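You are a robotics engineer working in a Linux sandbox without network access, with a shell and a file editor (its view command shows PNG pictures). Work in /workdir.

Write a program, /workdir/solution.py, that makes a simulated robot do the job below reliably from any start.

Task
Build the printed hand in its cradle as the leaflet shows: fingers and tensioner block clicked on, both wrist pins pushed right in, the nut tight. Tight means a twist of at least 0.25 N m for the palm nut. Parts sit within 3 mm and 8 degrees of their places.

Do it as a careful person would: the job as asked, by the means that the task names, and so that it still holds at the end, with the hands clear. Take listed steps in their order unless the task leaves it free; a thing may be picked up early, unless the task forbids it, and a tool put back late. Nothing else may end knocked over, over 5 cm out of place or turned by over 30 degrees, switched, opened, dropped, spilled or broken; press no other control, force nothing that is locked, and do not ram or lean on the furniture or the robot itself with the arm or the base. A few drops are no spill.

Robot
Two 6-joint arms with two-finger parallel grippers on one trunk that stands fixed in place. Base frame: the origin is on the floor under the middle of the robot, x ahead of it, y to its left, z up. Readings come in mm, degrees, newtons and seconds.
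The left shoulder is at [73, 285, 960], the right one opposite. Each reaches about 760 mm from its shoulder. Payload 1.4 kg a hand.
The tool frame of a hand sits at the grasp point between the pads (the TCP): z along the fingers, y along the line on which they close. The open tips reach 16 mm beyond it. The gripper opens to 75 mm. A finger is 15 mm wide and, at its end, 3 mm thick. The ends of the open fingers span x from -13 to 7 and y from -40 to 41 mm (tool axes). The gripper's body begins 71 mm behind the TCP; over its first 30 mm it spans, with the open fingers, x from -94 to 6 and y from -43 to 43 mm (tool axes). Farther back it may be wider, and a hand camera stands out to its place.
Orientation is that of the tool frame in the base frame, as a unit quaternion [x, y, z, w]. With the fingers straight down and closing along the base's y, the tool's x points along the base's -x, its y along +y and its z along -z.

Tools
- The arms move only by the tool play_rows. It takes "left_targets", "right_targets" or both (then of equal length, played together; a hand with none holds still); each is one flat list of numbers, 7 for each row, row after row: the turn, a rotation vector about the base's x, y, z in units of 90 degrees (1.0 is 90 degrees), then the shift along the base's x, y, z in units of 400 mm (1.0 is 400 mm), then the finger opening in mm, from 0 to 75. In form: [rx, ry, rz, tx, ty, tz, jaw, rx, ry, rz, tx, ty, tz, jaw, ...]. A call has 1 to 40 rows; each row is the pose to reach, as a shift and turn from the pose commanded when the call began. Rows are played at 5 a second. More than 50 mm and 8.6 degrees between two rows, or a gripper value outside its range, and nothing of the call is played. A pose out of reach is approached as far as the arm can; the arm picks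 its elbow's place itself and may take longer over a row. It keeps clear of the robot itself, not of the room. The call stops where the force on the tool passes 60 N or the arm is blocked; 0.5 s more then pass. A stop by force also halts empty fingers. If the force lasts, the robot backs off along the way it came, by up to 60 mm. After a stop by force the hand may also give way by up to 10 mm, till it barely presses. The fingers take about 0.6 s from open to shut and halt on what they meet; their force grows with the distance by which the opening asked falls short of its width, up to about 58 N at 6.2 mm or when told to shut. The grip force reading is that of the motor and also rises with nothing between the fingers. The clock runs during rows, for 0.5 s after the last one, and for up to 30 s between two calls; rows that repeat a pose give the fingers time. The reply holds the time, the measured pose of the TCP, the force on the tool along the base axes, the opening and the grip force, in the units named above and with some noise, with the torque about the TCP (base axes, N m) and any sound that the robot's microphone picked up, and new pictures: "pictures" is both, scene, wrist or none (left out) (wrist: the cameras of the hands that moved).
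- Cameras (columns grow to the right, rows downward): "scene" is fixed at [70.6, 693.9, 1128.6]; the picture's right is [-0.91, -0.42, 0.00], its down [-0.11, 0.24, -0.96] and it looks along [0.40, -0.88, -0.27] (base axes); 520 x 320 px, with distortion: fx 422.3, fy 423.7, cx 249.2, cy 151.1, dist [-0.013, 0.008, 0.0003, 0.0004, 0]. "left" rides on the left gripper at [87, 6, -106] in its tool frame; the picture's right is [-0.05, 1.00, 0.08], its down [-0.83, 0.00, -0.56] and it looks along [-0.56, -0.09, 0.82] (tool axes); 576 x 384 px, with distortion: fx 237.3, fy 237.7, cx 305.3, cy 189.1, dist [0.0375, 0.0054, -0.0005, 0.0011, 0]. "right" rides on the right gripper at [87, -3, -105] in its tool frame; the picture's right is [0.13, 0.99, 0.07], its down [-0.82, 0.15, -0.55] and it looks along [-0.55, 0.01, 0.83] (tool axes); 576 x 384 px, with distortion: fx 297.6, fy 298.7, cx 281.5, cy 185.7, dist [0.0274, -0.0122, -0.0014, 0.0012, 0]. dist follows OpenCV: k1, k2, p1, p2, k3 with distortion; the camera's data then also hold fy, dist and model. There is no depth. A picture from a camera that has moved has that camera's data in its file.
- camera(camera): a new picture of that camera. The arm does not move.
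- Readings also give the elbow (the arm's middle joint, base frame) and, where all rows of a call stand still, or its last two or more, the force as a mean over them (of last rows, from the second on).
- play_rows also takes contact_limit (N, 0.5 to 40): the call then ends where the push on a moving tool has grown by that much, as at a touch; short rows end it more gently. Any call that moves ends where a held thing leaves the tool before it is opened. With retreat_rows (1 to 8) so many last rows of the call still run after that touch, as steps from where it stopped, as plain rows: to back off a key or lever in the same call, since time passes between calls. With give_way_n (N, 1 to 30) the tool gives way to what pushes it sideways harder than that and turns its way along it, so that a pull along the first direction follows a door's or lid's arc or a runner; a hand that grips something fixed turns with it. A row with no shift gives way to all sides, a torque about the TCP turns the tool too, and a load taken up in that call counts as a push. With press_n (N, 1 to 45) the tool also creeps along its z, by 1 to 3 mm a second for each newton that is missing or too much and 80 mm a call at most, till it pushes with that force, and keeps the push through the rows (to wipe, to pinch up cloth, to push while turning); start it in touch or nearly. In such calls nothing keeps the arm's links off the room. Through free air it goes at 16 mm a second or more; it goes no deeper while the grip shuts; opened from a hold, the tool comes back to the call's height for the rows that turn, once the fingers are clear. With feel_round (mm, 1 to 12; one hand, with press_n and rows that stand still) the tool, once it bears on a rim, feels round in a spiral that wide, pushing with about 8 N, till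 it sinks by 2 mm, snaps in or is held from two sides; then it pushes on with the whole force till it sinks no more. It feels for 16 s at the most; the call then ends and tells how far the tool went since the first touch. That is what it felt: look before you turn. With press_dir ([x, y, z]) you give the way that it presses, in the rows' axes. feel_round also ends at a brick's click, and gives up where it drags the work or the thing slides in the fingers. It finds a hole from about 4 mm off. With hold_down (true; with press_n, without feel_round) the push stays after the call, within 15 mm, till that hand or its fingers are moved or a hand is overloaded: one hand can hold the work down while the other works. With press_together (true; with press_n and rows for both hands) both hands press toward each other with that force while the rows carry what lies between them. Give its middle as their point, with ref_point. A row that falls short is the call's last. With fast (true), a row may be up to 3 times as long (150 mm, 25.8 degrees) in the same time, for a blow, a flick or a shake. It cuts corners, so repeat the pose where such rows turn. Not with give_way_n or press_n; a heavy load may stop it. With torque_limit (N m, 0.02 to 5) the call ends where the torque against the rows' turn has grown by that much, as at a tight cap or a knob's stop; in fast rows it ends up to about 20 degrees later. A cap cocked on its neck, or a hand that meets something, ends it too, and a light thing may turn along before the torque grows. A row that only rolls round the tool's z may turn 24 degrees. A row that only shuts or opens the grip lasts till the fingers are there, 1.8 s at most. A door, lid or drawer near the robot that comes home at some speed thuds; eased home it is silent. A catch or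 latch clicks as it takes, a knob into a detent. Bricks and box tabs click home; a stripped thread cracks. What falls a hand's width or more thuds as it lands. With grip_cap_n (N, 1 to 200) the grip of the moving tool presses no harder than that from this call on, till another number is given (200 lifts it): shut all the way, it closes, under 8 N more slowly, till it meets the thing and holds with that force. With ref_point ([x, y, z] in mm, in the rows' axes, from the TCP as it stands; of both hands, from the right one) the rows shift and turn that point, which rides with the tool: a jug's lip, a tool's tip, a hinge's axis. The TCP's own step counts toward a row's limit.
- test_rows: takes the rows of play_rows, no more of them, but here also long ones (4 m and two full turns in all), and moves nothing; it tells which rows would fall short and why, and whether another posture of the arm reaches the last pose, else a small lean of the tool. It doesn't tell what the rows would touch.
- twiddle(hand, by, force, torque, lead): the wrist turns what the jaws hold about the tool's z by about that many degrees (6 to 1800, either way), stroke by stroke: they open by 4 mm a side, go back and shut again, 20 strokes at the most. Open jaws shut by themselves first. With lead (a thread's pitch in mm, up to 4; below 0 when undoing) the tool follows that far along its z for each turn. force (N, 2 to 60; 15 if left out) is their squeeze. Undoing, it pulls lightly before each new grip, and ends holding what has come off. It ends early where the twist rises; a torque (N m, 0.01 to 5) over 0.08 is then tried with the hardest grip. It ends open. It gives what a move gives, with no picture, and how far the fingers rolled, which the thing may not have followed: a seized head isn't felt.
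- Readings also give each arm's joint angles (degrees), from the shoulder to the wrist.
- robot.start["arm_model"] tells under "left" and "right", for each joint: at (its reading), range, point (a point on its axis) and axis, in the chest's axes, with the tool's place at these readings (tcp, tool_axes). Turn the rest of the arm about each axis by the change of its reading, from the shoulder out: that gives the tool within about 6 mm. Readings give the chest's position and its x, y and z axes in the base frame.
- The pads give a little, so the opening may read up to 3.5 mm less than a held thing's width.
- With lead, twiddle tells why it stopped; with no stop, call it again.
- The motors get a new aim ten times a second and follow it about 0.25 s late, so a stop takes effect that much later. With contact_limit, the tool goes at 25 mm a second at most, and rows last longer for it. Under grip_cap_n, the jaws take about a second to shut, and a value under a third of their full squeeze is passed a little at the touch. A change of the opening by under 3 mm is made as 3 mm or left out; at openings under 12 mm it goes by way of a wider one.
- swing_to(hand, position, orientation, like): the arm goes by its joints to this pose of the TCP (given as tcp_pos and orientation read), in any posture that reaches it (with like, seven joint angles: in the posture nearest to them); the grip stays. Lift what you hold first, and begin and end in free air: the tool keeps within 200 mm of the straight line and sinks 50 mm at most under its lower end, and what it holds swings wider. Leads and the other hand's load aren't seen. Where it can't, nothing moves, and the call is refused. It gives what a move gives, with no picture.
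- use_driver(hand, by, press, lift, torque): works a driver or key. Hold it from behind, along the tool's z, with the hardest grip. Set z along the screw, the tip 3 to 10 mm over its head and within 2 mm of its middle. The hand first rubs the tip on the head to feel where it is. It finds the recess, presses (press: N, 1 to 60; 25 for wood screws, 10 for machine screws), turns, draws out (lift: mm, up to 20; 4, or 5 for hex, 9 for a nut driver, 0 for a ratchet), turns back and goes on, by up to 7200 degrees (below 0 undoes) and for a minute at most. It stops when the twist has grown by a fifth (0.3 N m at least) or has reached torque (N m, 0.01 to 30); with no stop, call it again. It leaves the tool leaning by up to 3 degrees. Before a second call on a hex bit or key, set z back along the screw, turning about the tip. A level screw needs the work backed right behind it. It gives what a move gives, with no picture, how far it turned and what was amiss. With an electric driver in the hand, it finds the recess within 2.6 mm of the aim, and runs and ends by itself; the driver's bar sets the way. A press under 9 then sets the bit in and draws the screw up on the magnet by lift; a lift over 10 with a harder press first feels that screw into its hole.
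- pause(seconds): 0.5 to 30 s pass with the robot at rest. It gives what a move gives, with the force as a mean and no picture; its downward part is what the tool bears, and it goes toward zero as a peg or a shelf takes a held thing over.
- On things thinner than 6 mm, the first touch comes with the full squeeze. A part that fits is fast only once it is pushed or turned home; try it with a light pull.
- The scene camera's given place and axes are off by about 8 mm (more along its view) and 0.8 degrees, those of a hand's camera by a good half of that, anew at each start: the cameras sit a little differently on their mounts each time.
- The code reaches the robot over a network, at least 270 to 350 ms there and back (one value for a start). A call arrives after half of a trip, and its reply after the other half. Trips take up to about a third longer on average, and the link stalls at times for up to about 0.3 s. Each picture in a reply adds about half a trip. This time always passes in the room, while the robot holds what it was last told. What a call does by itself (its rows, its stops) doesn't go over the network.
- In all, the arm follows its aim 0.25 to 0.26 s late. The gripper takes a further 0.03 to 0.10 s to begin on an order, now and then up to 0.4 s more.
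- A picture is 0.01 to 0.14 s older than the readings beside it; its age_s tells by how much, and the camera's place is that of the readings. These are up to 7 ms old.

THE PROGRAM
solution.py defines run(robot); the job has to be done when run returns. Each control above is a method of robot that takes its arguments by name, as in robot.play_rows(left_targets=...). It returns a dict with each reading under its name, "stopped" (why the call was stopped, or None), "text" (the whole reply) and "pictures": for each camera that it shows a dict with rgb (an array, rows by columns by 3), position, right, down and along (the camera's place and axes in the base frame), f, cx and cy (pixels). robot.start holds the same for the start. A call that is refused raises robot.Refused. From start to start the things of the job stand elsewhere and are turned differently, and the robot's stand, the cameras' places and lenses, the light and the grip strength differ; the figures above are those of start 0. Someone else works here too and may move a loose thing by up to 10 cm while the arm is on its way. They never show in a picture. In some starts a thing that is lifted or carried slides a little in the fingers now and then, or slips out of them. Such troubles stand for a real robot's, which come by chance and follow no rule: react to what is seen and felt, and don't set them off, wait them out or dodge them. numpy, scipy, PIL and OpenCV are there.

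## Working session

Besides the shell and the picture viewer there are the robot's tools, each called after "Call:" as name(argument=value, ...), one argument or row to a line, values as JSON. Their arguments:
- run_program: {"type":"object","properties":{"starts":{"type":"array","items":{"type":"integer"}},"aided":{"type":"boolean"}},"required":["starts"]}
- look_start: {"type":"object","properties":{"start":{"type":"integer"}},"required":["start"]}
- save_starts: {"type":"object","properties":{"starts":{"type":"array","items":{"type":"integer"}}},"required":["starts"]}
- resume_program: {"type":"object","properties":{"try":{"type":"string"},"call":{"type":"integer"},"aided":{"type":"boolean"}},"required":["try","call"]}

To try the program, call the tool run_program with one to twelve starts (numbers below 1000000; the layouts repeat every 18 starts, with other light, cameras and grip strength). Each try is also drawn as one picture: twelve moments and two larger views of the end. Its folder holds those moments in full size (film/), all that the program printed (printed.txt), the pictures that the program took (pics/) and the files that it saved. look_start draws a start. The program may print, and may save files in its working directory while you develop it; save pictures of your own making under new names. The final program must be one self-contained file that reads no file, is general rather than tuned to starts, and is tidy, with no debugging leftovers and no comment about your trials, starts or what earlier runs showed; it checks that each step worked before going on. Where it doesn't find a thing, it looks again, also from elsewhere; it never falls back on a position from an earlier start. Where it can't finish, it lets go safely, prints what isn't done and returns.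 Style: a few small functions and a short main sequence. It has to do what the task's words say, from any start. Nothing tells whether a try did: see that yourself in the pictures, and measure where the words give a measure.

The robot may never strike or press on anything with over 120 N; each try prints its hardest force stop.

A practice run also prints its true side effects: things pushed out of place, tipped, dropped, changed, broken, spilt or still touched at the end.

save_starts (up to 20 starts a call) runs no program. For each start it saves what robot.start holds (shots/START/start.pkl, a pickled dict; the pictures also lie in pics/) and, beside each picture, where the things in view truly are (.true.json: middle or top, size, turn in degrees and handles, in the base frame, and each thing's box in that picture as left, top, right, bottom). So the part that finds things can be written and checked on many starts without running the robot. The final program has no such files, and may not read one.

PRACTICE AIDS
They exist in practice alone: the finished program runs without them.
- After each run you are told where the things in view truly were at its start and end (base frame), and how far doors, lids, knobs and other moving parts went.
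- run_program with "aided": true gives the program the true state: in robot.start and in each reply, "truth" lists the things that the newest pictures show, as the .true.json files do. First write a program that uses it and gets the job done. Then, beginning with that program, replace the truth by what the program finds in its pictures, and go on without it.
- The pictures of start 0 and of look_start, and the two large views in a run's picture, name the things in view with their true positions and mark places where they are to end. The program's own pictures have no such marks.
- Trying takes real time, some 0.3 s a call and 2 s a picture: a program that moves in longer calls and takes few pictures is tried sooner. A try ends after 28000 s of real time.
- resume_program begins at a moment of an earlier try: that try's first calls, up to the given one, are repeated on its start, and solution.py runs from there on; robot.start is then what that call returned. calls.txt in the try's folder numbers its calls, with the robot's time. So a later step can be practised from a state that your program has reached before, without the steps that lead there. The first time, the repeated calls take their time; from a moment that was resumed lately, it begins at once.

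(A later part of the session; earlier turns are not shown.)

```bash
cd /workdir && cat src/40_arm.py src/60_plan.py
```

```text
# ---------------------------------------------------------------- arms

SET_OFF, UPPER_ARM, FOREARM, WRIST, TOOL = 20.0, 264.0, 252.2, 74.0, np.array([44, 0, 166.3])
LIMITS = np.array([[-140, -85, 13, -86.5, -85, -116], [140, 115, 158, 86.5, 85, 116]])
STIFFNESS = np.array([80, 80, 80, 10, 10, 10]) * np.pi / 180  # N m a degree
FRICTION = np.array([0.28, 0.85, 0.45, 0.35, 0.35, 0.35])  # how far a moving joint trails its aim
TAKE_UP = np.array([0.3, 0.12, 0.15, 0.2, 0.3, 0.3])  # the turn over which its friction changes sides


def forward(q):
    """The tool's pose, seen from the arm's foot, at joint angles q."""
    lean = np.cumsum(q[1:4])
    wrist = np.array([UPPER_ARM, FOREARM, WRIST]) @ np.exp(1j * np.radians(lean))
    return (at(yaw=q[0]) @ pose((0, lean[2], 0), (SET_OFF + wrist.imag, 0, wrist.real))
            @ pose((q[4], 0, 0)) @ at(yaw=q[5]) @ at(*TOOL))


def inverse(T):
    """Joint angles for one or many tool poses. Out of reach, the elbow is past its limit."""
    x, y, z = np.moveaxis(T[..., :3, 3] - T[..., :3, :3] @ TOOL, -1, 0)
    bearing = np.arctan2(y, x)
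    axes = (T[..., 0, :3] + 1j * T[..., 1, :3]) * np.exp(-1j * bearing)[..., None]
    lean = np.arctan2(axes[..., 2].real, T[..., 2, 2])
    reach = z + 1j * (np.hypot(x, y) - SET_OFF) - WRIST * np.exp(1j * lean)
    elbow = np.arccos(np.clip((abs(reach) ** 2 - UPPER_ARM ** 2 - FOREARM ** 2) / (2 * UPPER_ARM * FOREARM), -1, 0.975))
    shoulder = np.angle(reach / (UPPER_ARM + FOREARM * np.exp(1j * elbow)))
    return np.degrees(np.stack([bearing, shoulder, elbow, (lean - shoulder - elbow + np.pi) % (2 * np.pi) - np.pi,
                                -np.arcsin(axes[..., 2].imag), np.arctan2(axes[..., 0].imag, axes[..., 1].imag)], -1))


def lead(q, force, point, torque=0):
    """How far past q the joints have to aim for a force at a point and a torque about z, all in the tool's frame."""
    steps = np.array([twist(inv(forward(q) @ at(*point)) @ forward(q + step) @ at(*point)) for step in np.degrees(np.eye(6) / 1000)])
    return (steps[:, 3:] @ force + 1000 * np.radians(steps[:, 2]) * torque) / STIFFNESS


def strain(q):
    """A cost that grows as the joints near their limits, and is endless beyond them."""
    room = np.minimum(q - LIMITS[0], LIMITS[1] - q) / (1, 1, 2.5, 1, 1, 1)
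    return np.where(room.min(-1) < 2, np.inf, 12 * (ramp(room, 14, 2) ** 2).sum(-1))


def sag(q):
    """How far the joints give under the arm's own weight."""
    upper, fore, hand = np.moveaxis(np.sin(np.radians(np.cumsum(q[..., 1:4], axis=-1))), -1, 0)
    return np.multiply.outer(0.3 * upper + 0.17 * fore, np.eye(6)[1]) + np.multiply.outer(0.45 * hand, np.eye(6)[3])


def camera_pose(data):
    T = at(*data['position'])
    T[:3, :3] = Rotation.from_matrix(np.transpose([data['right'], data['down'], data['along']])).as_matrix()
    return T


class Trouble(Exception):
    """A step did not work."""


class Arm:
    """One arm. Its poses are true ones: the readings, corrected by what the camera has seen."""

    def __init__(self, robot, side, estimate):
        self.robot, self.side, self.estimate = robot, side, estimate
        self.foot = Frame(estimate, None, at(60, 300 if side == 'left' else -300, 960), (0.3, 0.5, 0.1, 12, 12, 4))
        self.offsets = estimate.unknowns(0.8, 0.8, 0.8, 3, 3, 3)
        self.q, self.drag, self.bias = np.zeros((3, 6))
        self.sounds = ''
        self.note(robot.start)
        self.aim, self.jaw, self.view = self.q, 75, None
        bracket = inv(self.foot.base @ forward(self.q)) @ camera_pose(robot.start['pictures'][side])
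        self.bracket = Frame(estimate, None, bracket, (0.4, 0.4, 0.4, 8, 8, 15))
        home = np.array([0, 20, 75, 85, 0, 0])
        estimate.learn(self.unknowns(), lambda: np.r_[(self.real(home) - self.foot.base @ forward(home))[:3, 3] / 3, 0, 0, 0])

    def note(self, reply):
        T = at(*reply[self.side + '_tcp_pos'])
        T[:3, :3] = Rotation.from_quat(reply[self.side + '_orientation']).as_matrix()
        q = inverse(inv(self.foot.base) @ T)
        self.q, self.drag, self.opening = q, self.drags([q])[0], reply[self.side + '_opening']
        self.force, self.torque = np.array([reply[self.side + '_ft_force'], reply[self.side + '_wrist_torque']])
        self.sounds += reply.get('heard', '')
        return reply

    def drags(self, path):
        """How far friction holds each joint back along a path from here."""
        drags = [self.drag]
        for turn in np.diff([self.q, *path], axis=0):
            drags.append(drags[-1] + (np.sign(turn) * FRICTION - drags[-1]) * (1 - np.exp(-abs(turn) / TAKE_UP)))
        return np.array(drags[1:])

    def unknowns(self):
        return np.r_[self.foot.own, self.offsets]

    def real(self, q):
        return self.foot.pose() @ forward(q + self.estimate.x[self.offsets] + sag(q))

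    def find_camera(self, data):
        """Learns from the fingers in a picture how the camera sits on its bracket."""
        picture, jaws = Picture(data), Shape(jaw_solids(self.side, self.opening))
        seen = inv(self.bracket.base)
        poses = shifted(seen, around(12, 1), around(12, 1), around(26, 2))
        index = jaws.edges(self.bracket.base[:3, 3], 400)
        seen = poses[picture.agreement(jaws, poses, index, 2).argmax()]
        for _ in range(2):
            seen, _ = picture.fit(jaws, seen, jaws.edges(inv(seen)[:3, 3]), (0.4, 0.4, 0.4, 5, 5, 5))
        self.estimate.learn(self.bracket.own, lambda: twist(self.bracket.pose() @ seen) / 0.2)
        self.estimate.solve()

    def photograph(self):
        self.view = View(self, self.robot.camera(camera=self.side)['pictures'][self.side], self.opening)
        return self.view

    def correction(self):
        return self.view.tool.local() if self.view else np.eye(4)

    def tool(self):
        return self.real(self.q) @ self.correction()

    def joints(self, T):
        q = inverse(inv(self.foot.pose()) @ T @ inv(self.correction()))
        readings = q - sag(q) - self.estimate.x[self.offsets]
        readings[..., 2] = np.where(q[..., 2] < LIMITS[0, 2], q[..., 2], readings[..., 2])
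        return readings

    def strain(self, T):
        return strain(self.joints(T))

    def play(self, aims, **options):
        """Sends the arm through the given joint angles."""
        start, poses = forward(self.aim), []
        for a, b in itertools.pairwise([self.aim, *aims]):
            step = twist(inv(forward(a)) @ forward(b))
            poses += map(forward, np.linspace(a, b, int(max(norm(step[:3]) / 8.3, norm(step[3:]) / 45)) + 2)[1:])
        rows = [[*twist(T @ inv(start))[:3] / 90, *(T - start)[:3, 3] / 400, self.jaw] for T in poses]
        reply = self.note(self.robot.play_rows(**{self.side + '_targets': np.ravel(rows).tolist()}, **options))
        cut_short = reply['stopped'] or any(key.startswith(self.side + ' hand') for key in reply)
        self.aim = self.q if cut_short else aims[-1]
        return reply

    def follow(self, waypoints, pace=32):
        """Moves through free air by way of the given joint angles, each aimed ahead by what holds it back."""
        path = []
        for a, b in itertools.pairwise([self.q, *np.clip(waypoints, *LIMITS)]):
            steps = [twist(inv(A) @ B) for A, B in itertools.pairwise(map(forward, np.linspace(a, b, 6)))]
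            count = 5 * max(max(norm(step[:3]) / 7, norm(step[3:]) / pace) for step in steps)
            path += list(np.linspace(a, b, int(count) + 2)[1:])
        for batch in np.array_split(path + self.drags(path) + self.bias, len(path) // 24 + 1):
            if self.play(batch)['stopped']:
                raise Trouble('the arm was stopped on its way')
        surprise = self.aim - self.q - self.drag - self.bias
        self.bias = self.bias + np.where(abs(surprise) > 1, 1, 0.6) * surprise

    def glide(self, T):
        start = self.tool()
        step = twist(inv(start) @ T)
        shares = np.linspace(0, 1, int(norm(step[3:]) / 12) + 2)[1:]
        self.follow([self.joints(start @ untwist(step * share)) for share in shares])

    def settle(self, T, within):
        """Moves to a pose till the tool is within the given distance, or distances along x, y and z."""
        for _ in range(8):
            if norm((self.tool() - T)[:3, 3] / within) < 1 and near(self.tool(), T, 9, 1):
                break
            self.glide(T)

    def press(self, T, force=(0, 0, 0), point=(0, 0, 0), torque=0, rows=4):
        """Moves to a pose where the tool may touch something, and pushes at a point of the tool's frame."""
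        q = self.joints(T)
        aim = q + self.drags([q])[0] + self.bias + lead(q, force @ T[:3, :3], point, torque)
        self.play(np.linspace(self.aim, aim, rows + 1)[1:])

    def rub(self, poses, push):
        """Moves through the given poses while pushing along the fingers."""
        path = self.joints(np.array(poses))
        self.play(path + self.drags(path) + self.bias + [lead(q, (0, 0, push), (0, 0, 0)) for q in path])

    def aloft(self, T):
        """A pose over T from which the arm can swing round, clear of the table's things and of the trunk."""
        spot = (T - self.foot.base)[:2, 3]
        spot = self.foot.base[:2, 3] + unit(spot) * np.clip(norm(spot), 280, 430)
        return at(*spot - T[:2, 3], max(0, 900 - T[2, 3])) @ T

    def travel(self, T):
        start = self.tool()
        waypoints = [T] if near(start, T, 70, 25) else [self.aloft(start), self.aloft(T), T]
        self.follow(self.joints(np.array(waypoints)))

    def park(self):
        rest = self.real(np.array([70 if self.side == 'left' else -70, 16, 80, 82, 0, 0]))
        if not near(self.tool(), rest, 30, 10):
            self.travel(rest)

    def grip(self, jaw, force=200):
        self.jaw = min(jaw, 75)
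        self.play([self.aim] * 3, grip_cap_n=force)


# ---------------------------------------------------------------- the parts, in the leaflet's order

X, Y, Z = np.eye(3)
PAD, FINGERTIP = np.array([[-2, 0, 8], [5.7, 0, 14.2]])


class Part(Thing):
    """A loose part. It goes to its place on a base from an offset, the entry, where it may first touch.

    Each grip is a point, a closing direction and a width; the first one serves to mount the part.
    """

    def __init__(self, name, colour, solids, base, place, entry, grips, falls=(), turns=(0,), lean=12, clicks=False):
        super().__init__(name, colour, solids)
        self.base, self.places, self.entry = base, [place @ at(yaw=turn) for turn in turns], entry
        self.grips, self.lean, self.clicks, self.mounted = grips, lean, clicks, False
        for fall in map(pose, falls):
            self.rests.append(at(z=-moved(fall, self.shape.corners)[:, 2].min()) @ fall)


def finger_part(name, colour, solids, base, place, middle, end):
    grips = [((middle, 0, 9.5), Y, 16.4), ((middle, 0, 9), Z, 18), ((end / 2 - 3.6, 0, 9), X, end + 7.3)]
    return Part(f'{colour} {name}', colour, solids, base, place, 13 * Z, grips, (90 * X, -90 * X, 180 * X), clicks=True)


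def wrist_pin(name, cuff, side):
    solids = [(prism(circle(0, 0, 9.6, 6), -10.7, 0, 0), 'own'), (prism(circle(0, 0, 3.1), 0, 16, 0), 'steel')]
    return Part(name, 'black', solids, cuff, at(54.5, 39.9 * side, 14.3, -90 * side), 16 * side * Y,
                [((-12.5, 0, 0), Y, 19.2), ((3, 0, 0), X, 27.5)], [-90 * Y], lean=-24, clicks=True)


def kit(cradle):
    palm = Part('palm', 'blue', palm_solids(), cradle, at(), 8.5 * Z, [((3.5, 0, 14), Y, 14.8), ((-22, 0, 12), Y, 64.6)])
    links = [finger_part('link', colour, link_solids(length), palm, knuckle, length / 2 - 2, length + 7.3)
             for colour, (knuckle, length, _, _) in FINGERS.items()]
    tips = [finger_part('tip', link.colour, tip_solids(length), link, at(joint), 17, length)
            for link, (_, joint, length, _) in zip(links, FINGERS.values())]
    bar = Part('tendon bar', 'pink', [slab(6.9, 24.4, 14.2), dot(0, 0, 3.6, 14.2)], palm, at(27.7, 0, 4.1), 23 * Z,
               [((0, 0, 10), Y, 48.8), ((0, 0, 8), X, 13.8), ((0, 0, 7), Z, 14.6)], (90 * Y, -90 * Y), (0, 180))
    cover = Part('cover', 'white', cover_solids(), palm, at(0, 0, 20.7), 16.6 * Z, [((14.9, 0, 7.5), X, 53)])
    nut = Part('nut', 'brass', [(prism(circle(0, 0, 12.4, 24), 0, 11.4), 'own'), dot(0, 0, 3.2, 11.4)], palm,
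               at(2.2, 0, 37.3), 1 * Z, [((0, 0, 8.5), Y, 24.8)], turns=range(0, 360, 20), lean=0)
    cuff = Part('cuff', 'blue', cuff_solids(), palm, at(-78.8), 24 * Z,
                [((0, 0, 51), Y, 14.6), ((0, 0, 51), X, 25.4), ((54, 37, 15), Y, 6), ((54, -37, 15), Y, 6)])
    pins = [wrist_pin('first wrist pin', cuff, -1), wrist_pin('second wrist pin', cuff, 1)]
    block = Part('tensioner block', 'white', [slab(20.2, 13.9, 15)], cuff, at(z=43.1), 9.5 * Z,
                 [((0, 0, 9.5), Y, 27.8), ((0, 0, 9), X, 40.4), ((0, 0, 7.5), Z, 15)], (90 * X, -90 * X), (0, 180), clicks=True)
    return [palm, *links, *tips, bar, cover, nut, cuff, *pins, block]


# ---------------------------------------------------------------- planning

TRUNK = Shape([(box(-100, 167, -440, 440, 788, 865), 'own')]
              + [(prism(circle(60, y, 75), 900, 1040), 'own') for y in (300, -300)], 100)
Grasp = collections.namedtuple('Grasp', 'cost arm hold width slack mounts')


@functools.cache
def gripper_points(side, opening):
    bulk = [box(-94, 0, -45, 45, -90, -69), prism(circle(-44, 0, 36, 8), -200, -90), box(0, 100, -16, 16, -132, -108)]
    shape = Shape(jaw_solids(side, opening) + [(corners, 'bulk') for corners in bulk], 4)
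    return np.vstack([shape.points, shape.corners])


def clearance(world, arm, T, opening, part, part_pose):
    """The room that the open gripper has at pose T, with the part lying at part_pose."""
    points = gripper_points(arm.side, round(min(opening, 75)))
    as_read = moved(arm.foot.base @ forward(arm.joints(T)), points)
    allowance, points = 0.05 * norm((points - PAD) * (1, 0.3, 1), axis=1), moved(T, points)
    room = points[:, 2] - world.level + 6 - allowance
    for thing in world.things:
        if thing.frame:
            inside = moved(inv(part_pose if thing is part else thing.pose()), points) / world.scale
            close = norm(inside - thing.shape.middle, axis=1) < thing.shape.radius + 15
            if close.any():
                room[close] = np.minimum(room[close], thing.shape.depths(inside[close]).min(1))
    return min((room - allowance).min(), TRUNK.depths(np.vstack([points, as_read])).min() / 3)


def grasps(world, arms, part, T, slacks=((0, 0, 0),)):
    """All ways to hold a part that lies at pose T. With slack, the closing jaws turn the part into line."""
    down = -T[2, :3]
    for (number, (point, axis, width)), sign in itertools.product(enumerate(part.grips), (1, -1)):
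        if abs(axis @ down) > 0.5:
            continue
        square = at(*np.multiply(point, world.scale))
        square[:3, 0], square[:3, 1] = unit(np.cross(sign * axis, down)), sign * axis
        square[:3, 2] = np.cross(square[:3, 0], square[:3, 1])
        for lean in range(-54, 61, 6):
            hold = square @ pose((0, -lean, 0)) @ at(*-PAD * (part.lean != 0, 1, 1))
            deepest = ((moved(hold, [(5.7, 0, 14.2), (-6.4, 0, 14.2)]) - square[:3, 3]) @ down).max()
            hold = at(*(6 * world.scale - deepest) * down) @ hold
            mounts = number == 0 and down[2] < -0.9 and abs(lean - part.lean) <= (18 if part.lean else 0)
            for arm, slack, place in itertools.product(arms, slacks, part.places[:len(part.places) // 2 or 1]):
                cost = 4 * (number > 0) + ((lean - part.lean) / 10) ** 2 + norm(slack)
                yield Grasp(cost, arm, inv(part.places[0]) @ place @ hold, width * world.scale, slack, mounts and not any(slack))


def tool_pose(grasp, T):
    rise = np.sin(np.radians(abs(grasp.slack[0]))) * (grasp.width / 2 + 6)
    return at(z=rise) @ T @ grasp.hold @ pose(grasp.slack, PAD) @ at(*-PAD)


def feasible(world, part, T, options, gap, most=10):
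    """The cheapest grasps that reach the part at pose T and leave the gripper room."""
    rated = [grasp._replace(cost=grasp.cost + grasp.arm.strain(tool_pose(grasp, T))) for grasp in options]
    chosen = []
    for grasp in sorted(rated, key=cost_of):
        if grasp.cost < np.inf and sum(other.arm is grasp.arm for other in chosen) < most:
            room = clearance(world, grasp.arm, tool_pose(grasp, T), grasp.width + gap, part, T)
            if room > 0:
                chosen.append(grasp._replace(cost=grasp.cost + 8 * ramp(room, 3, 0)))
    return sorted(chosen, key=cost_of)


def cost_of(option):
    return option[0]


def mountings(world, arms, part):
    """The grasps with which a part can be put in its place."""
    found = []
    for place in part.places[:2]:
        T = part.base.pose() @ world.rescaled(place)
        found += feasible(world, part, T, [grasp for grasp in grasps(world, arms, part, T) if grasp.mounts], 4)
    return sorted(found, key=cost_of)


def pickups(world, arms, part, most=10):
    slacks = [(0, 0, 0)] + [(roll, 0, yaw) for roll in (-24, -12, 0, 12, 24) for yaw in (-20, 0, 20) if roll or yaw]
    for allowed, gap in ((slacks[:1], 12), (slacks, 8)):
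        found = feasible(world, part, part.pose(), grasps(world, arms, part, part.pose(), allowed), gap, most)
        if found:
            break
    return found


def leaning(spot, lean):
    """The tool's pose with the edge of its fingertips on a spot, pointing down and somewhat along the spot's x."""
    return spot @ pose((0, 180 - lean, 0)) @ at(*-FINGERTIP)


def pressing(arm, spot):
    """The pose from which an arm can press hardest on a spot."""
    def cost(lean):
        T = leaning(spot, lean)
        q = arm.joints(T)
        return strain(q) + strain(q + lead(q, -70 * T[2, :3], FINGERTIP)) + ((lean - 12) / 10) ** 2
    return leaning(spot, min(range(48, 11, -4), key=cost))


def free_poses(world, part, cradle, rest):
    """Poses on the table, lying on the given face, that leave a part room; and that room."""
    lying = world.rescaled(at(*-moved(rest, part.shape.middle)[:2]) @ rest)
    poses = np.vstack([shifted(at(450, 0, world.level, yaw) @ lying, around(260, 20), around(900, 20))
                       for yaw in range(0, 360, 15)])
    cells = np.dstack([*np.meshgrid(np.arange(0, 900, 2), np.arange(-1100, 1100, 2)), np.zeros((1100, 450))])
    x, y, _ = np.moveaxis(moved(inv(cradle.pose()), cells), 2, 0)
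    free = np.uint8((x > 0.12 * abs(y) - 160) & (x < 220) & (abs(y) < 520) & (cells[..., 0] > 190))
    for thing in world.things:
        if thing.frame and thing is not part:
            corners = moved(thing.pose(), thing.shape.corners * world.scale) - cells[0, 0]
            cv2.fillConvexPoly(free, cv2.convexHull(np.int32(corners[:, :2] / 2)), 0)
    rim = part.shape.corners[ConvexHull(moved(rest, part.shape.corners)[:, :2]).vertices]
    corners = poses[:, :2] @ np.insert(rim * world.scale, 3, 1, axis=1).T - cells[0, 0, :2, None]
    column, row = np.int32(corners / 2).transpose(1, 0, 2)
    room = 2 * cv2.distanceTransform(free, cv2.DIST_L2, 5)[row, column].min(1)
    return poses[room > 8], room[room > 8]


def plan_relay(world, arms, part, cradle, onward):
    """A grasp and a pose on the table that bring a part to where one of the onward grasps can take it."""
    first = pickups(world, arms, part, 10 if part.pose()[2, 2] > 0.9 else 40)
    for rest in part.rests:
        usable = [grasp for grasp in first if (rest @ grasp.hold)[2, 2] < -0.45 and abs((rest @ grasp.hold)[2, 1]) < 0.3]
        if not usable:
            continue
        poses, room = free_poses(world, part, cradle, rest)
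        leaving = np.array([grasp.cost + 10 * (1 + (rest @ grasp.hold)[2, 2]) + grasp.arm.strain(poses @ grasp.hold)
                            for grasp in usable])
        taking = np.array([grasp.cost + grasp.arm.strain(poses @ inv(rest) @ part.rests[0] @ grasp.hold) for grasp in onward])
        costs = (leaving.min(0) + taking.min(0) + 10 * ramp(room, 40, 8)
                 + norm(poses[:, :2, 3] - part.pose()[:2, 3], axis=1) / 200 + 4 * ramp(poses[:, 0, 3], 340, 240))
        for i in np.argsort(costs)[:min(300, np.isfinite(costs).sum())]:
            pair = usable[leaving[:, i].argmin()], onward[taking[:, i].argmin()]
            if all(clearance(world, grasp.arm, poses[i] @ grasp.hold, grasp.width + 12, part, poses[i]) > 0
                   for grasp in pair[:1 + (rest is part.rests[0])]):
                return pair[0], poses[i]
    return None, None


def plan(world, arms, part, cradle):
    """How to take a part next: a grasp, and where to set it down first if it can't go straight to its place."""
    onward = mountings(world, arms, part)
    onward = [grasp for grasp in onward if grasp.cost < onward[0].cost + 8]
    alike = [grasp._replace(hold=inv(place) @ part.places[0] @ grasp.hold) for grasp in onward for place in part.places]
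    direct = feasible(world, part, part.pose(), alike, 12) if part.pose()[2, 2] > 0.9 else []
    if direct:
        return direct[0], None
    return plan_relay(world, arms, part, cradle, onward) if onward else (None, None)
```

```bash
cd /workdir && cat src/10_geometry.py src/20_shapes.py
```

```text
"""Builds the printed hand in its cradle.

Every part is known as a set of convex solids. The hand cameras find the parts by fitting the
edges of these models, which also calibrates the arms, and guide each part into its place.
Lengths are in mm, angles in degrees, poses are 4 x 4 matrices.
"""
import collections
import functools
import itertools

import cv2
import numpy as np
from numpy.linalg import inv, norm
from scipy import sparse
from scipy.sparse.linalg import spsolve
from scipy.spatial import ConvexHull
from scipy.spatial.transform import Rotation


# ---------------------------------------------------------------- poses

def pose(turn=(0, 0, 0), shift=(0, 0, 0)):
    T = np.eye(4)
    T[:3, :3] = cv2.Rodrigues(np.radians(np.array(turn, float)))[0]
    T[:3, 3] = shift
    return T


def at(x=0.0, y=0.0, z=0.0, yaw=0.0):
    return pose((0, 0, yaw), (x, y, z))


def moved(T, points):
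    return np.asarray(points) @ T[:3, :3].T + T[:3, 3]


def twist(T):
    """The six numbers (turn, shift) of a pose."""
    return np.r_[np.degrees(cv2.Rodrigues(T[:3, :3])[0].ravel()), T[:3, 3]]


def untwist(x):
    return pose(x[:3], x[3:6])


def near(A, B, shift, turn):
    difference = twist(inv(A) @ B)
    return norm(difference[3:]) < shift and norm(difference[:3]) < turn


def yaw_of(T):
    return np.degrees(np.arctan2(T[1, 0], T[0, 0]))


def unit(v):
    return v / np.maximum(norm(v, axis=-1, keepdims=True), 1e-9)


def ramp(value, zero, one):
    return np.clip((value - zero) / (one - zero), 0, 1)


def shifted(T, *steps):
    """The pose T moved to each point of a grid."""
    shifts = np.array(list(itertools.product(*steps)))
    poses = np.tile(T, (len(shifts), 1, 1))
    poses[:, :len(steps), 3] += shifts
    return poses


def around(reach, step):
    return np.arange(-round(reach / step), round(reach / step) + 1) * step


# ---------------------------------------------------------------- solids

def prism(outline, low, high, axis=2):
    """Corners of an outline that is drawn out along one axis."""
    outline = np.array(outline, float)
    return np.vstack([np.insert(outline, axis, level, axis=1) for level in (low, high)])


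def box(x0, x1, y0, y1, z0, z1):
    return prism([(x0, y0), (x1, y0), (x1, y1), (x0, y1)], z0, z1)


def circle(a, b, radius, corners=16):
    angle = np.arange(corners) * 2 * np.pi / corners
    return np.c_[a + radius * np.cos(angle), b + radius * np.sin(angle)]


def mirrored(outline, axis):
    outline = np.array(outline, float)
    return np.vstack([outline, outline * np.where(np.arange(outline.shape[1]) == axis, -1, 1)])


class Shape:
    """A union of convex solids, each with its corners and paint, and points along its edges."""

    def __init__(self, solids, spacing=1.2):
        self.solids = [corners for corners, _ in solids]
        self.paints = np.array([paint for _, paint in solids])
        self.corners = np.vstack(self.solids)
        hulls = [ConvexHull(corners) for corners in self.solids]
        planes = [np.unique(hull.equations.round(5), axis=0) for hull in hulls]
        self.planes = np.vstack(planes)
        self.first_plane = np.cumsum([0] + [len(p) for p in planes[:-1]])
        rows, first = [], 0
        for number, hull in enumerate(hulls):
            for face, corner in np.argwhere(hull.neighbors > np.arange(len(hull.neighbors))[:, None]):
                normals = hull.equations[[face, hull.neighbors[face, corner]], :3]
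                a, b = np.delete(hull.simplices[face], corner) + first
                length = norm(self.corners[a] - self.corners[b])
                if normals[0] @ normals[1] < 0.995 and length > 0.4:
                    count = max(1, round(length / spacing))
                    rows += [(a, b, number, (i + 0.5) / count, length / count / spacing, *normals.ravel())
                             for i in range(count)]
            first += len(hull.points)
        rows = np.array(rows)
        self._keep(rows)
        self._keep(rows[self._exposed()])
        self.middle = (self.corners.min(0) + self.corners.max(0)) / 2
        self.radius = norm(self.corners - self.middle, axis=1).max()
        self.skin, self.skin_paints = self._scatter(hulls)

    def _scatter(self, hulls, count=400):
        """Points all over the surface, and their paints."""
        triangles = np.vstack([hull.points[hull.simplices] for hull in hulls])
        paints = np.repeat(self.paints, [len(hull.simplices) for hull in hulls])
        areas = norm(np.cross(triangles[:, 1] - triangles[:, 0], triangles[:, 2] - triangles[:, 0]), axis=1)
        random = np.random.default_rng(0)
        chosen = random.choice(len(areas), count, p=areas / areas.sum())
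        points = np.einsum('ni,nij->nj', random.dirichlet([2, 2, 2], count), triangles[chosen])
        outside = (self.depths(points) < 0.2).sum(1) == 1
        return points[outside], paints[chosen][outside]

    def _keep(self, rows):
        self.rows = rows
        a, b = self.corners[rows[:, :2].T.astype(int)]
        self.points, self.tangents = a + (b - a) * rows[:, 3:4], unit(b - a)
        self.owner, self.share = rows[:, 2].astype(int), np.minimum(rows[:, 4], 1)
        self.normals = rows[:, 5:].reshape(-1, 2, 3)

    def _exposed(self):
        """Edges that are neither buried in another solid nor flush with one of the same paint."""
        alike = self.paints[self.owner][:, None] == self.paints
        alike[np.arange(len(alike)), self.owner] = False
        keep = self.depths(self.points).min(1) > -0.05
        for face, other in (self.normals.transpose(1, 0, 2), self.normals.transpose(1, 0, 2)[::-1]):
            onward = self.points + 0.3 * unit(other - face * (face * other).sum(1, keepdims=True))
            below, above = self.depths(onward - 0.15 * face), self.depths(onward + 0.15 * face)
            keep &= ~(((below < 0) & alike).any(1) & (above.min(1) > 0))
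        return keep

    def depths(self, points):
        """About how far each point lies outside each solid."""
        return np.maximum.reduceat(points @ self.planes[:, :3].T + self.planes[:, 3], self.first_plane, axis=1)

    def _crossings(self, eye, points, margin):
        """How far along the lines from eye to the points each plane is passed inwards, and the shape is met."""
        rate = ((points - eye) @ self.planes[:, :3].T).astype(np.float32) + np.float32(1e-9)
        crossing = (margin - self.planes[:, :3] @ eye - self.planes[:, 3]).astype(np.float32) / rate
        inwards = np.where(rate < 0, crossing, 0)
        enter = np.maximum.reduceat(inwards, self.first_plane, axis=1)
        leave = np.minimum.reduceat(np.where(rate > 0, crossing, 1), self.first_plane, axis=1)
        return inwards, np.where(enter < leave, enter, 1).min(1)

    def hides(self, eye, points, margin=-0.08):
        """Which points lie behind the shape, seen from eye."""
        return self._crossings(eye, points, margin)[1] < 1

    def looks(self, eye, points):
        """What shows on the lines from eye to the points: a column for each paint, and the facing of the part's own."""
        inwards, first = self._crossings(eye, points, 0)
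        plane = (inwards == first[:, None]).argmax(1)
        paint = np.where(first < 1, self.paints[np.searchsorted(self.first_plane, plane, 'right') - 1], '')
        return paint[:, None] == np.unique(self.paints), self.planes[plane, :3] * (paint == 'own')[:, None]

    def edges(self, eye, most=5000):
        """Numbers of the edge points that show from eye."""
        facing = np.einsum('nij,nj->ni', self.normals, eye - self.points) > 0
        sharp = (self.normals[:, 0] * self.normals[:, 1]).sum(1) < 0.8
        index = np.flatnonzero((facing[:, 0] != facing[:, 1]) | (sharp & facing[:, 0]))
        index = index[::len(index) // most + 1]
        return index[~self.hides(eye, self.points[index])]


# ---------------------------------------------------------------- the kit
# All parts of a kit grow or shrink together; these are the measures at scale 1. The hand's frame lies between
# the cradle's pegs, with x towards the fingers and y towards the thumb.

FINGERS = {  # knuckle, length of the link, of the tip, and of the cradle's rest
    'green': (at(67.7, -39.1, 0, -12), 38.0, 35.5, 69.5),
    'yellow': (at(75.0, -13.1, 0, -4), 46.4, 42.3, 84.0),
    'orange': (at(77.1, 13.1, 0, 3), 48.7, 45.8, 89.3),
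    'red': (at(71.8, 39.1, 0, 10), 44.1, 42.3, 81.8),
    'purple': (at(22.1, 60.2, 0, 46), 35.7, 33.8, 64.3)}


def finger_section(x, width=8.2, height=18.1):
    k = width / 8.2
    return prism(mirrored([(width, 0), (width, height - 2.4 * k), (4.4 * k, height - 0.4 * k), (0, height)], 0), x, x, 0)


def finger_body(x0, x1):
    return [(np.vstack([finger_section(x0), finger_section(x1)]), 'own')]


def lobe(root, end, height, cut):
    """Outline of a lug with two cut corners."""
    neck = end - cut * np.sign(end - root)
    return [(root, 0), (neck, 0), (end, cut), (end, height - cut), (neck, height), (root, height)]


def fork(x):
    cheeks = [(prism(lobe(x - 8.8, x + 7.3, 13.7, 3.9), 4.1 * side, 8.2 * side, 1), 'own') for side in (1, -1)]
    return cheeks + [(prism(circle(x, 7.7, 1.8, 12), -4.1, 4.1, 1), 'steel')]


def hook():
    return [(prism([(-7.3, 10), (-7.3, 12.6), (-3.3, 16.6), (9, 16.6), (9, 10)], -3.7, 3.7, 1), 'own'),
            (box(-7.3, -2.7, -3.7, 3.7, 2.3, 10), 'own'), (box(2.7, 9, -3.7, 3.7, 2.3, 10), 'own')]


def dot(x, y, radius, top):
    return prism(circle(x, y, radius), top - 1, top + 0.1), 'dot'


def slab(x, y, height):
    return prism(mirrored(mirrored([(x, y - 2.2), (x - 2.2, y)], 0), 1), 0, height), 'own'


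def arch(width, shoulder, top):
    radius = (width ** 2 + (top - shoulder) ** 2) / (2 * (top - shoulder))
    angle = np.linspace(-1, 1, 11) * np.arcsin(width / radius)
    return np.vstack([(-width, 0), np.c_[radius * np.sin(angle), top - radius * (1 - np.cos(angle))], (width, 0)])


def link_solids(length):
    return hook() + finger_body(9, length - 8.8) + fork(length)


def tip_solids(length):
    seam = finger_section(length - 14.6, 8, 17.2)
    cap = np.vstack([seam, finger_section(length - 3.5, 6.8, 14.3), finger_section(length, 4.5, 7.9)])
    return hook() + [(np.vstack([finger_section(9), seam]), 'own'), (cap, 'black')]


def palm_solids():
    solids = [(prism(mirrored([(-12.7, 32.3), (-8.3, 33.54)], 1), 0, 20.7), 'own'),
              (box(41.4, 54.1, -47.6, 47.6, 0, 20.7), 'own'),
              (prism(mirrored([(-8.3, 28), (41.4, 41.8)], 1), 0, 4.1), 'own'),
              (prism(circle(2.2, 0, 7.4), 4.1, 20.7), 'own'),
              (prism(circle(2.2, 0, 3), 20.7, 37.3), 'steel'), (prism(circle(27.7, 0, 3.1), 4.1, 27), 'steel')]
    for side in (1, -1):
        solids += [(prism(np.array([(-8.3, 28), (-8.3, 33.54), (41.4, 47.6), (41.4, 41.8)]) * (1, side), 0, 20.7), 'own'),
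                   (prism(lobe(-16.8, -32.6, 23.7, 4.1) + [(-12.7, 0), (-12.7, 20.7)], 26.3 * side, 32.3 * side, 1), 'own'),
                   dot(0, 22.2 * side, 4.6, 4.1)]
    for colour, (knuckle, *_) in FINGERS.items():
        stub = fork(0) + finger_body(-30 if colour == 'purple' else -24, -8.8) + [dot(-12.3, 0, 3.8, 18.1)]
        solids += [(moved(knuckle, corners), paint) for corners, paint in stub]
    return solids


def cover_solids():
    return [(prism(mirrored([(-11.7, 31.9), (37.3, 45.5), (41.5, 41.3)], 1), 0, 8.4), 'own'),
            dot(2.2, 0, 3.2, 8.4), dot(27.7, 0, 3.2, 8.4)]


def cuff_solids():
    outer, inner = arch(39.9, 25.8, 41.9), arch(35.1, 23.9, 37.1)
    solids = [(prism([*outer[i:i + 2], *inner[i:i + 2]], -46.8, 42.7, 0), 'own') for i in range(len(outer) - 1)]
    for side in (1, -1):
        solids += [(prism(lobe(42.7, 63, 23.6, 2.5), 33.9 * side, 39.9 * side, 1), 'own'),
                   (prism(circle(54.5, 14.3, 3.5), 33.8 * side, 40 * side, 1), 'dot')]
    return solids + [(box(-20, 20, -14, 14, 41.1, 43.1), 'own'), (box(-12.7, 12.7, -7.3, 7.3, 43.1, 52.6), 'own')]


def cradle_solids():
    return ([(box(-145.5, 135.3, -95.2, 132.5, -19.8, -13.9), 'own'), (box(-104.3, -92.3, 52.2, 124.7, -15, -13.8), 'dot'),
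             (box(-132, -1.7, -46.8, 46.8, -13.9, 0), 'rest'), (box(-132, -128, -46.8, 46.8, 0, 4.9), 'rest'),
             (prism(mirrored([(-1.7, 46.8), (66, 55.6)], 1), -13.9, 0), 'rest'),
             (prism(arch(34.3, 22, 36.8), -115.3, -49.8, 0), 'rest')]
            + [(moved(knuckle, box(-28, rest, -9.9, 9.9, -13.9, 0)), 'rest') for knuckle, _, _, rest in FINGERS.values()]
            + [(prism(circle(0, 22.2 * side, 2.7), 0, 8.5), 'steel') for side in (1, -1)])


def jaw_solids(side, opening):
    """The two fingers of a gripper, in its tool frame."""
    sign = 1 if side == 'left' else -1
    tip = [(14.2, -6.4, 0, 2.7), (-12.4, -30.2, 1, 7.45)]
    solids = [box(-45, 5.7, sign * (opening / 2 - 35.1), sign * (opening / 2 + 3), -69.1, -64.3)]
    for way, root in ((sign, [(-49.5, -61.9, 3, 23), (-69.1, -94, 3, 23)]),
                      (-sign, [(-54.5, -65.7, 3, 25.1), (-62.5, -80, 3, 25.1)])):
        rings = [box(back, 5.7, way * (opening / 2 + inner), way * (opening / 2 + outer), z, z)
                 for z, back, inner, outer in tip + root]
        solids += [np.vstack(pair) for pair in zip(rings, rings[1:])]
    return [(corners, 'own') for corners in solids]
```

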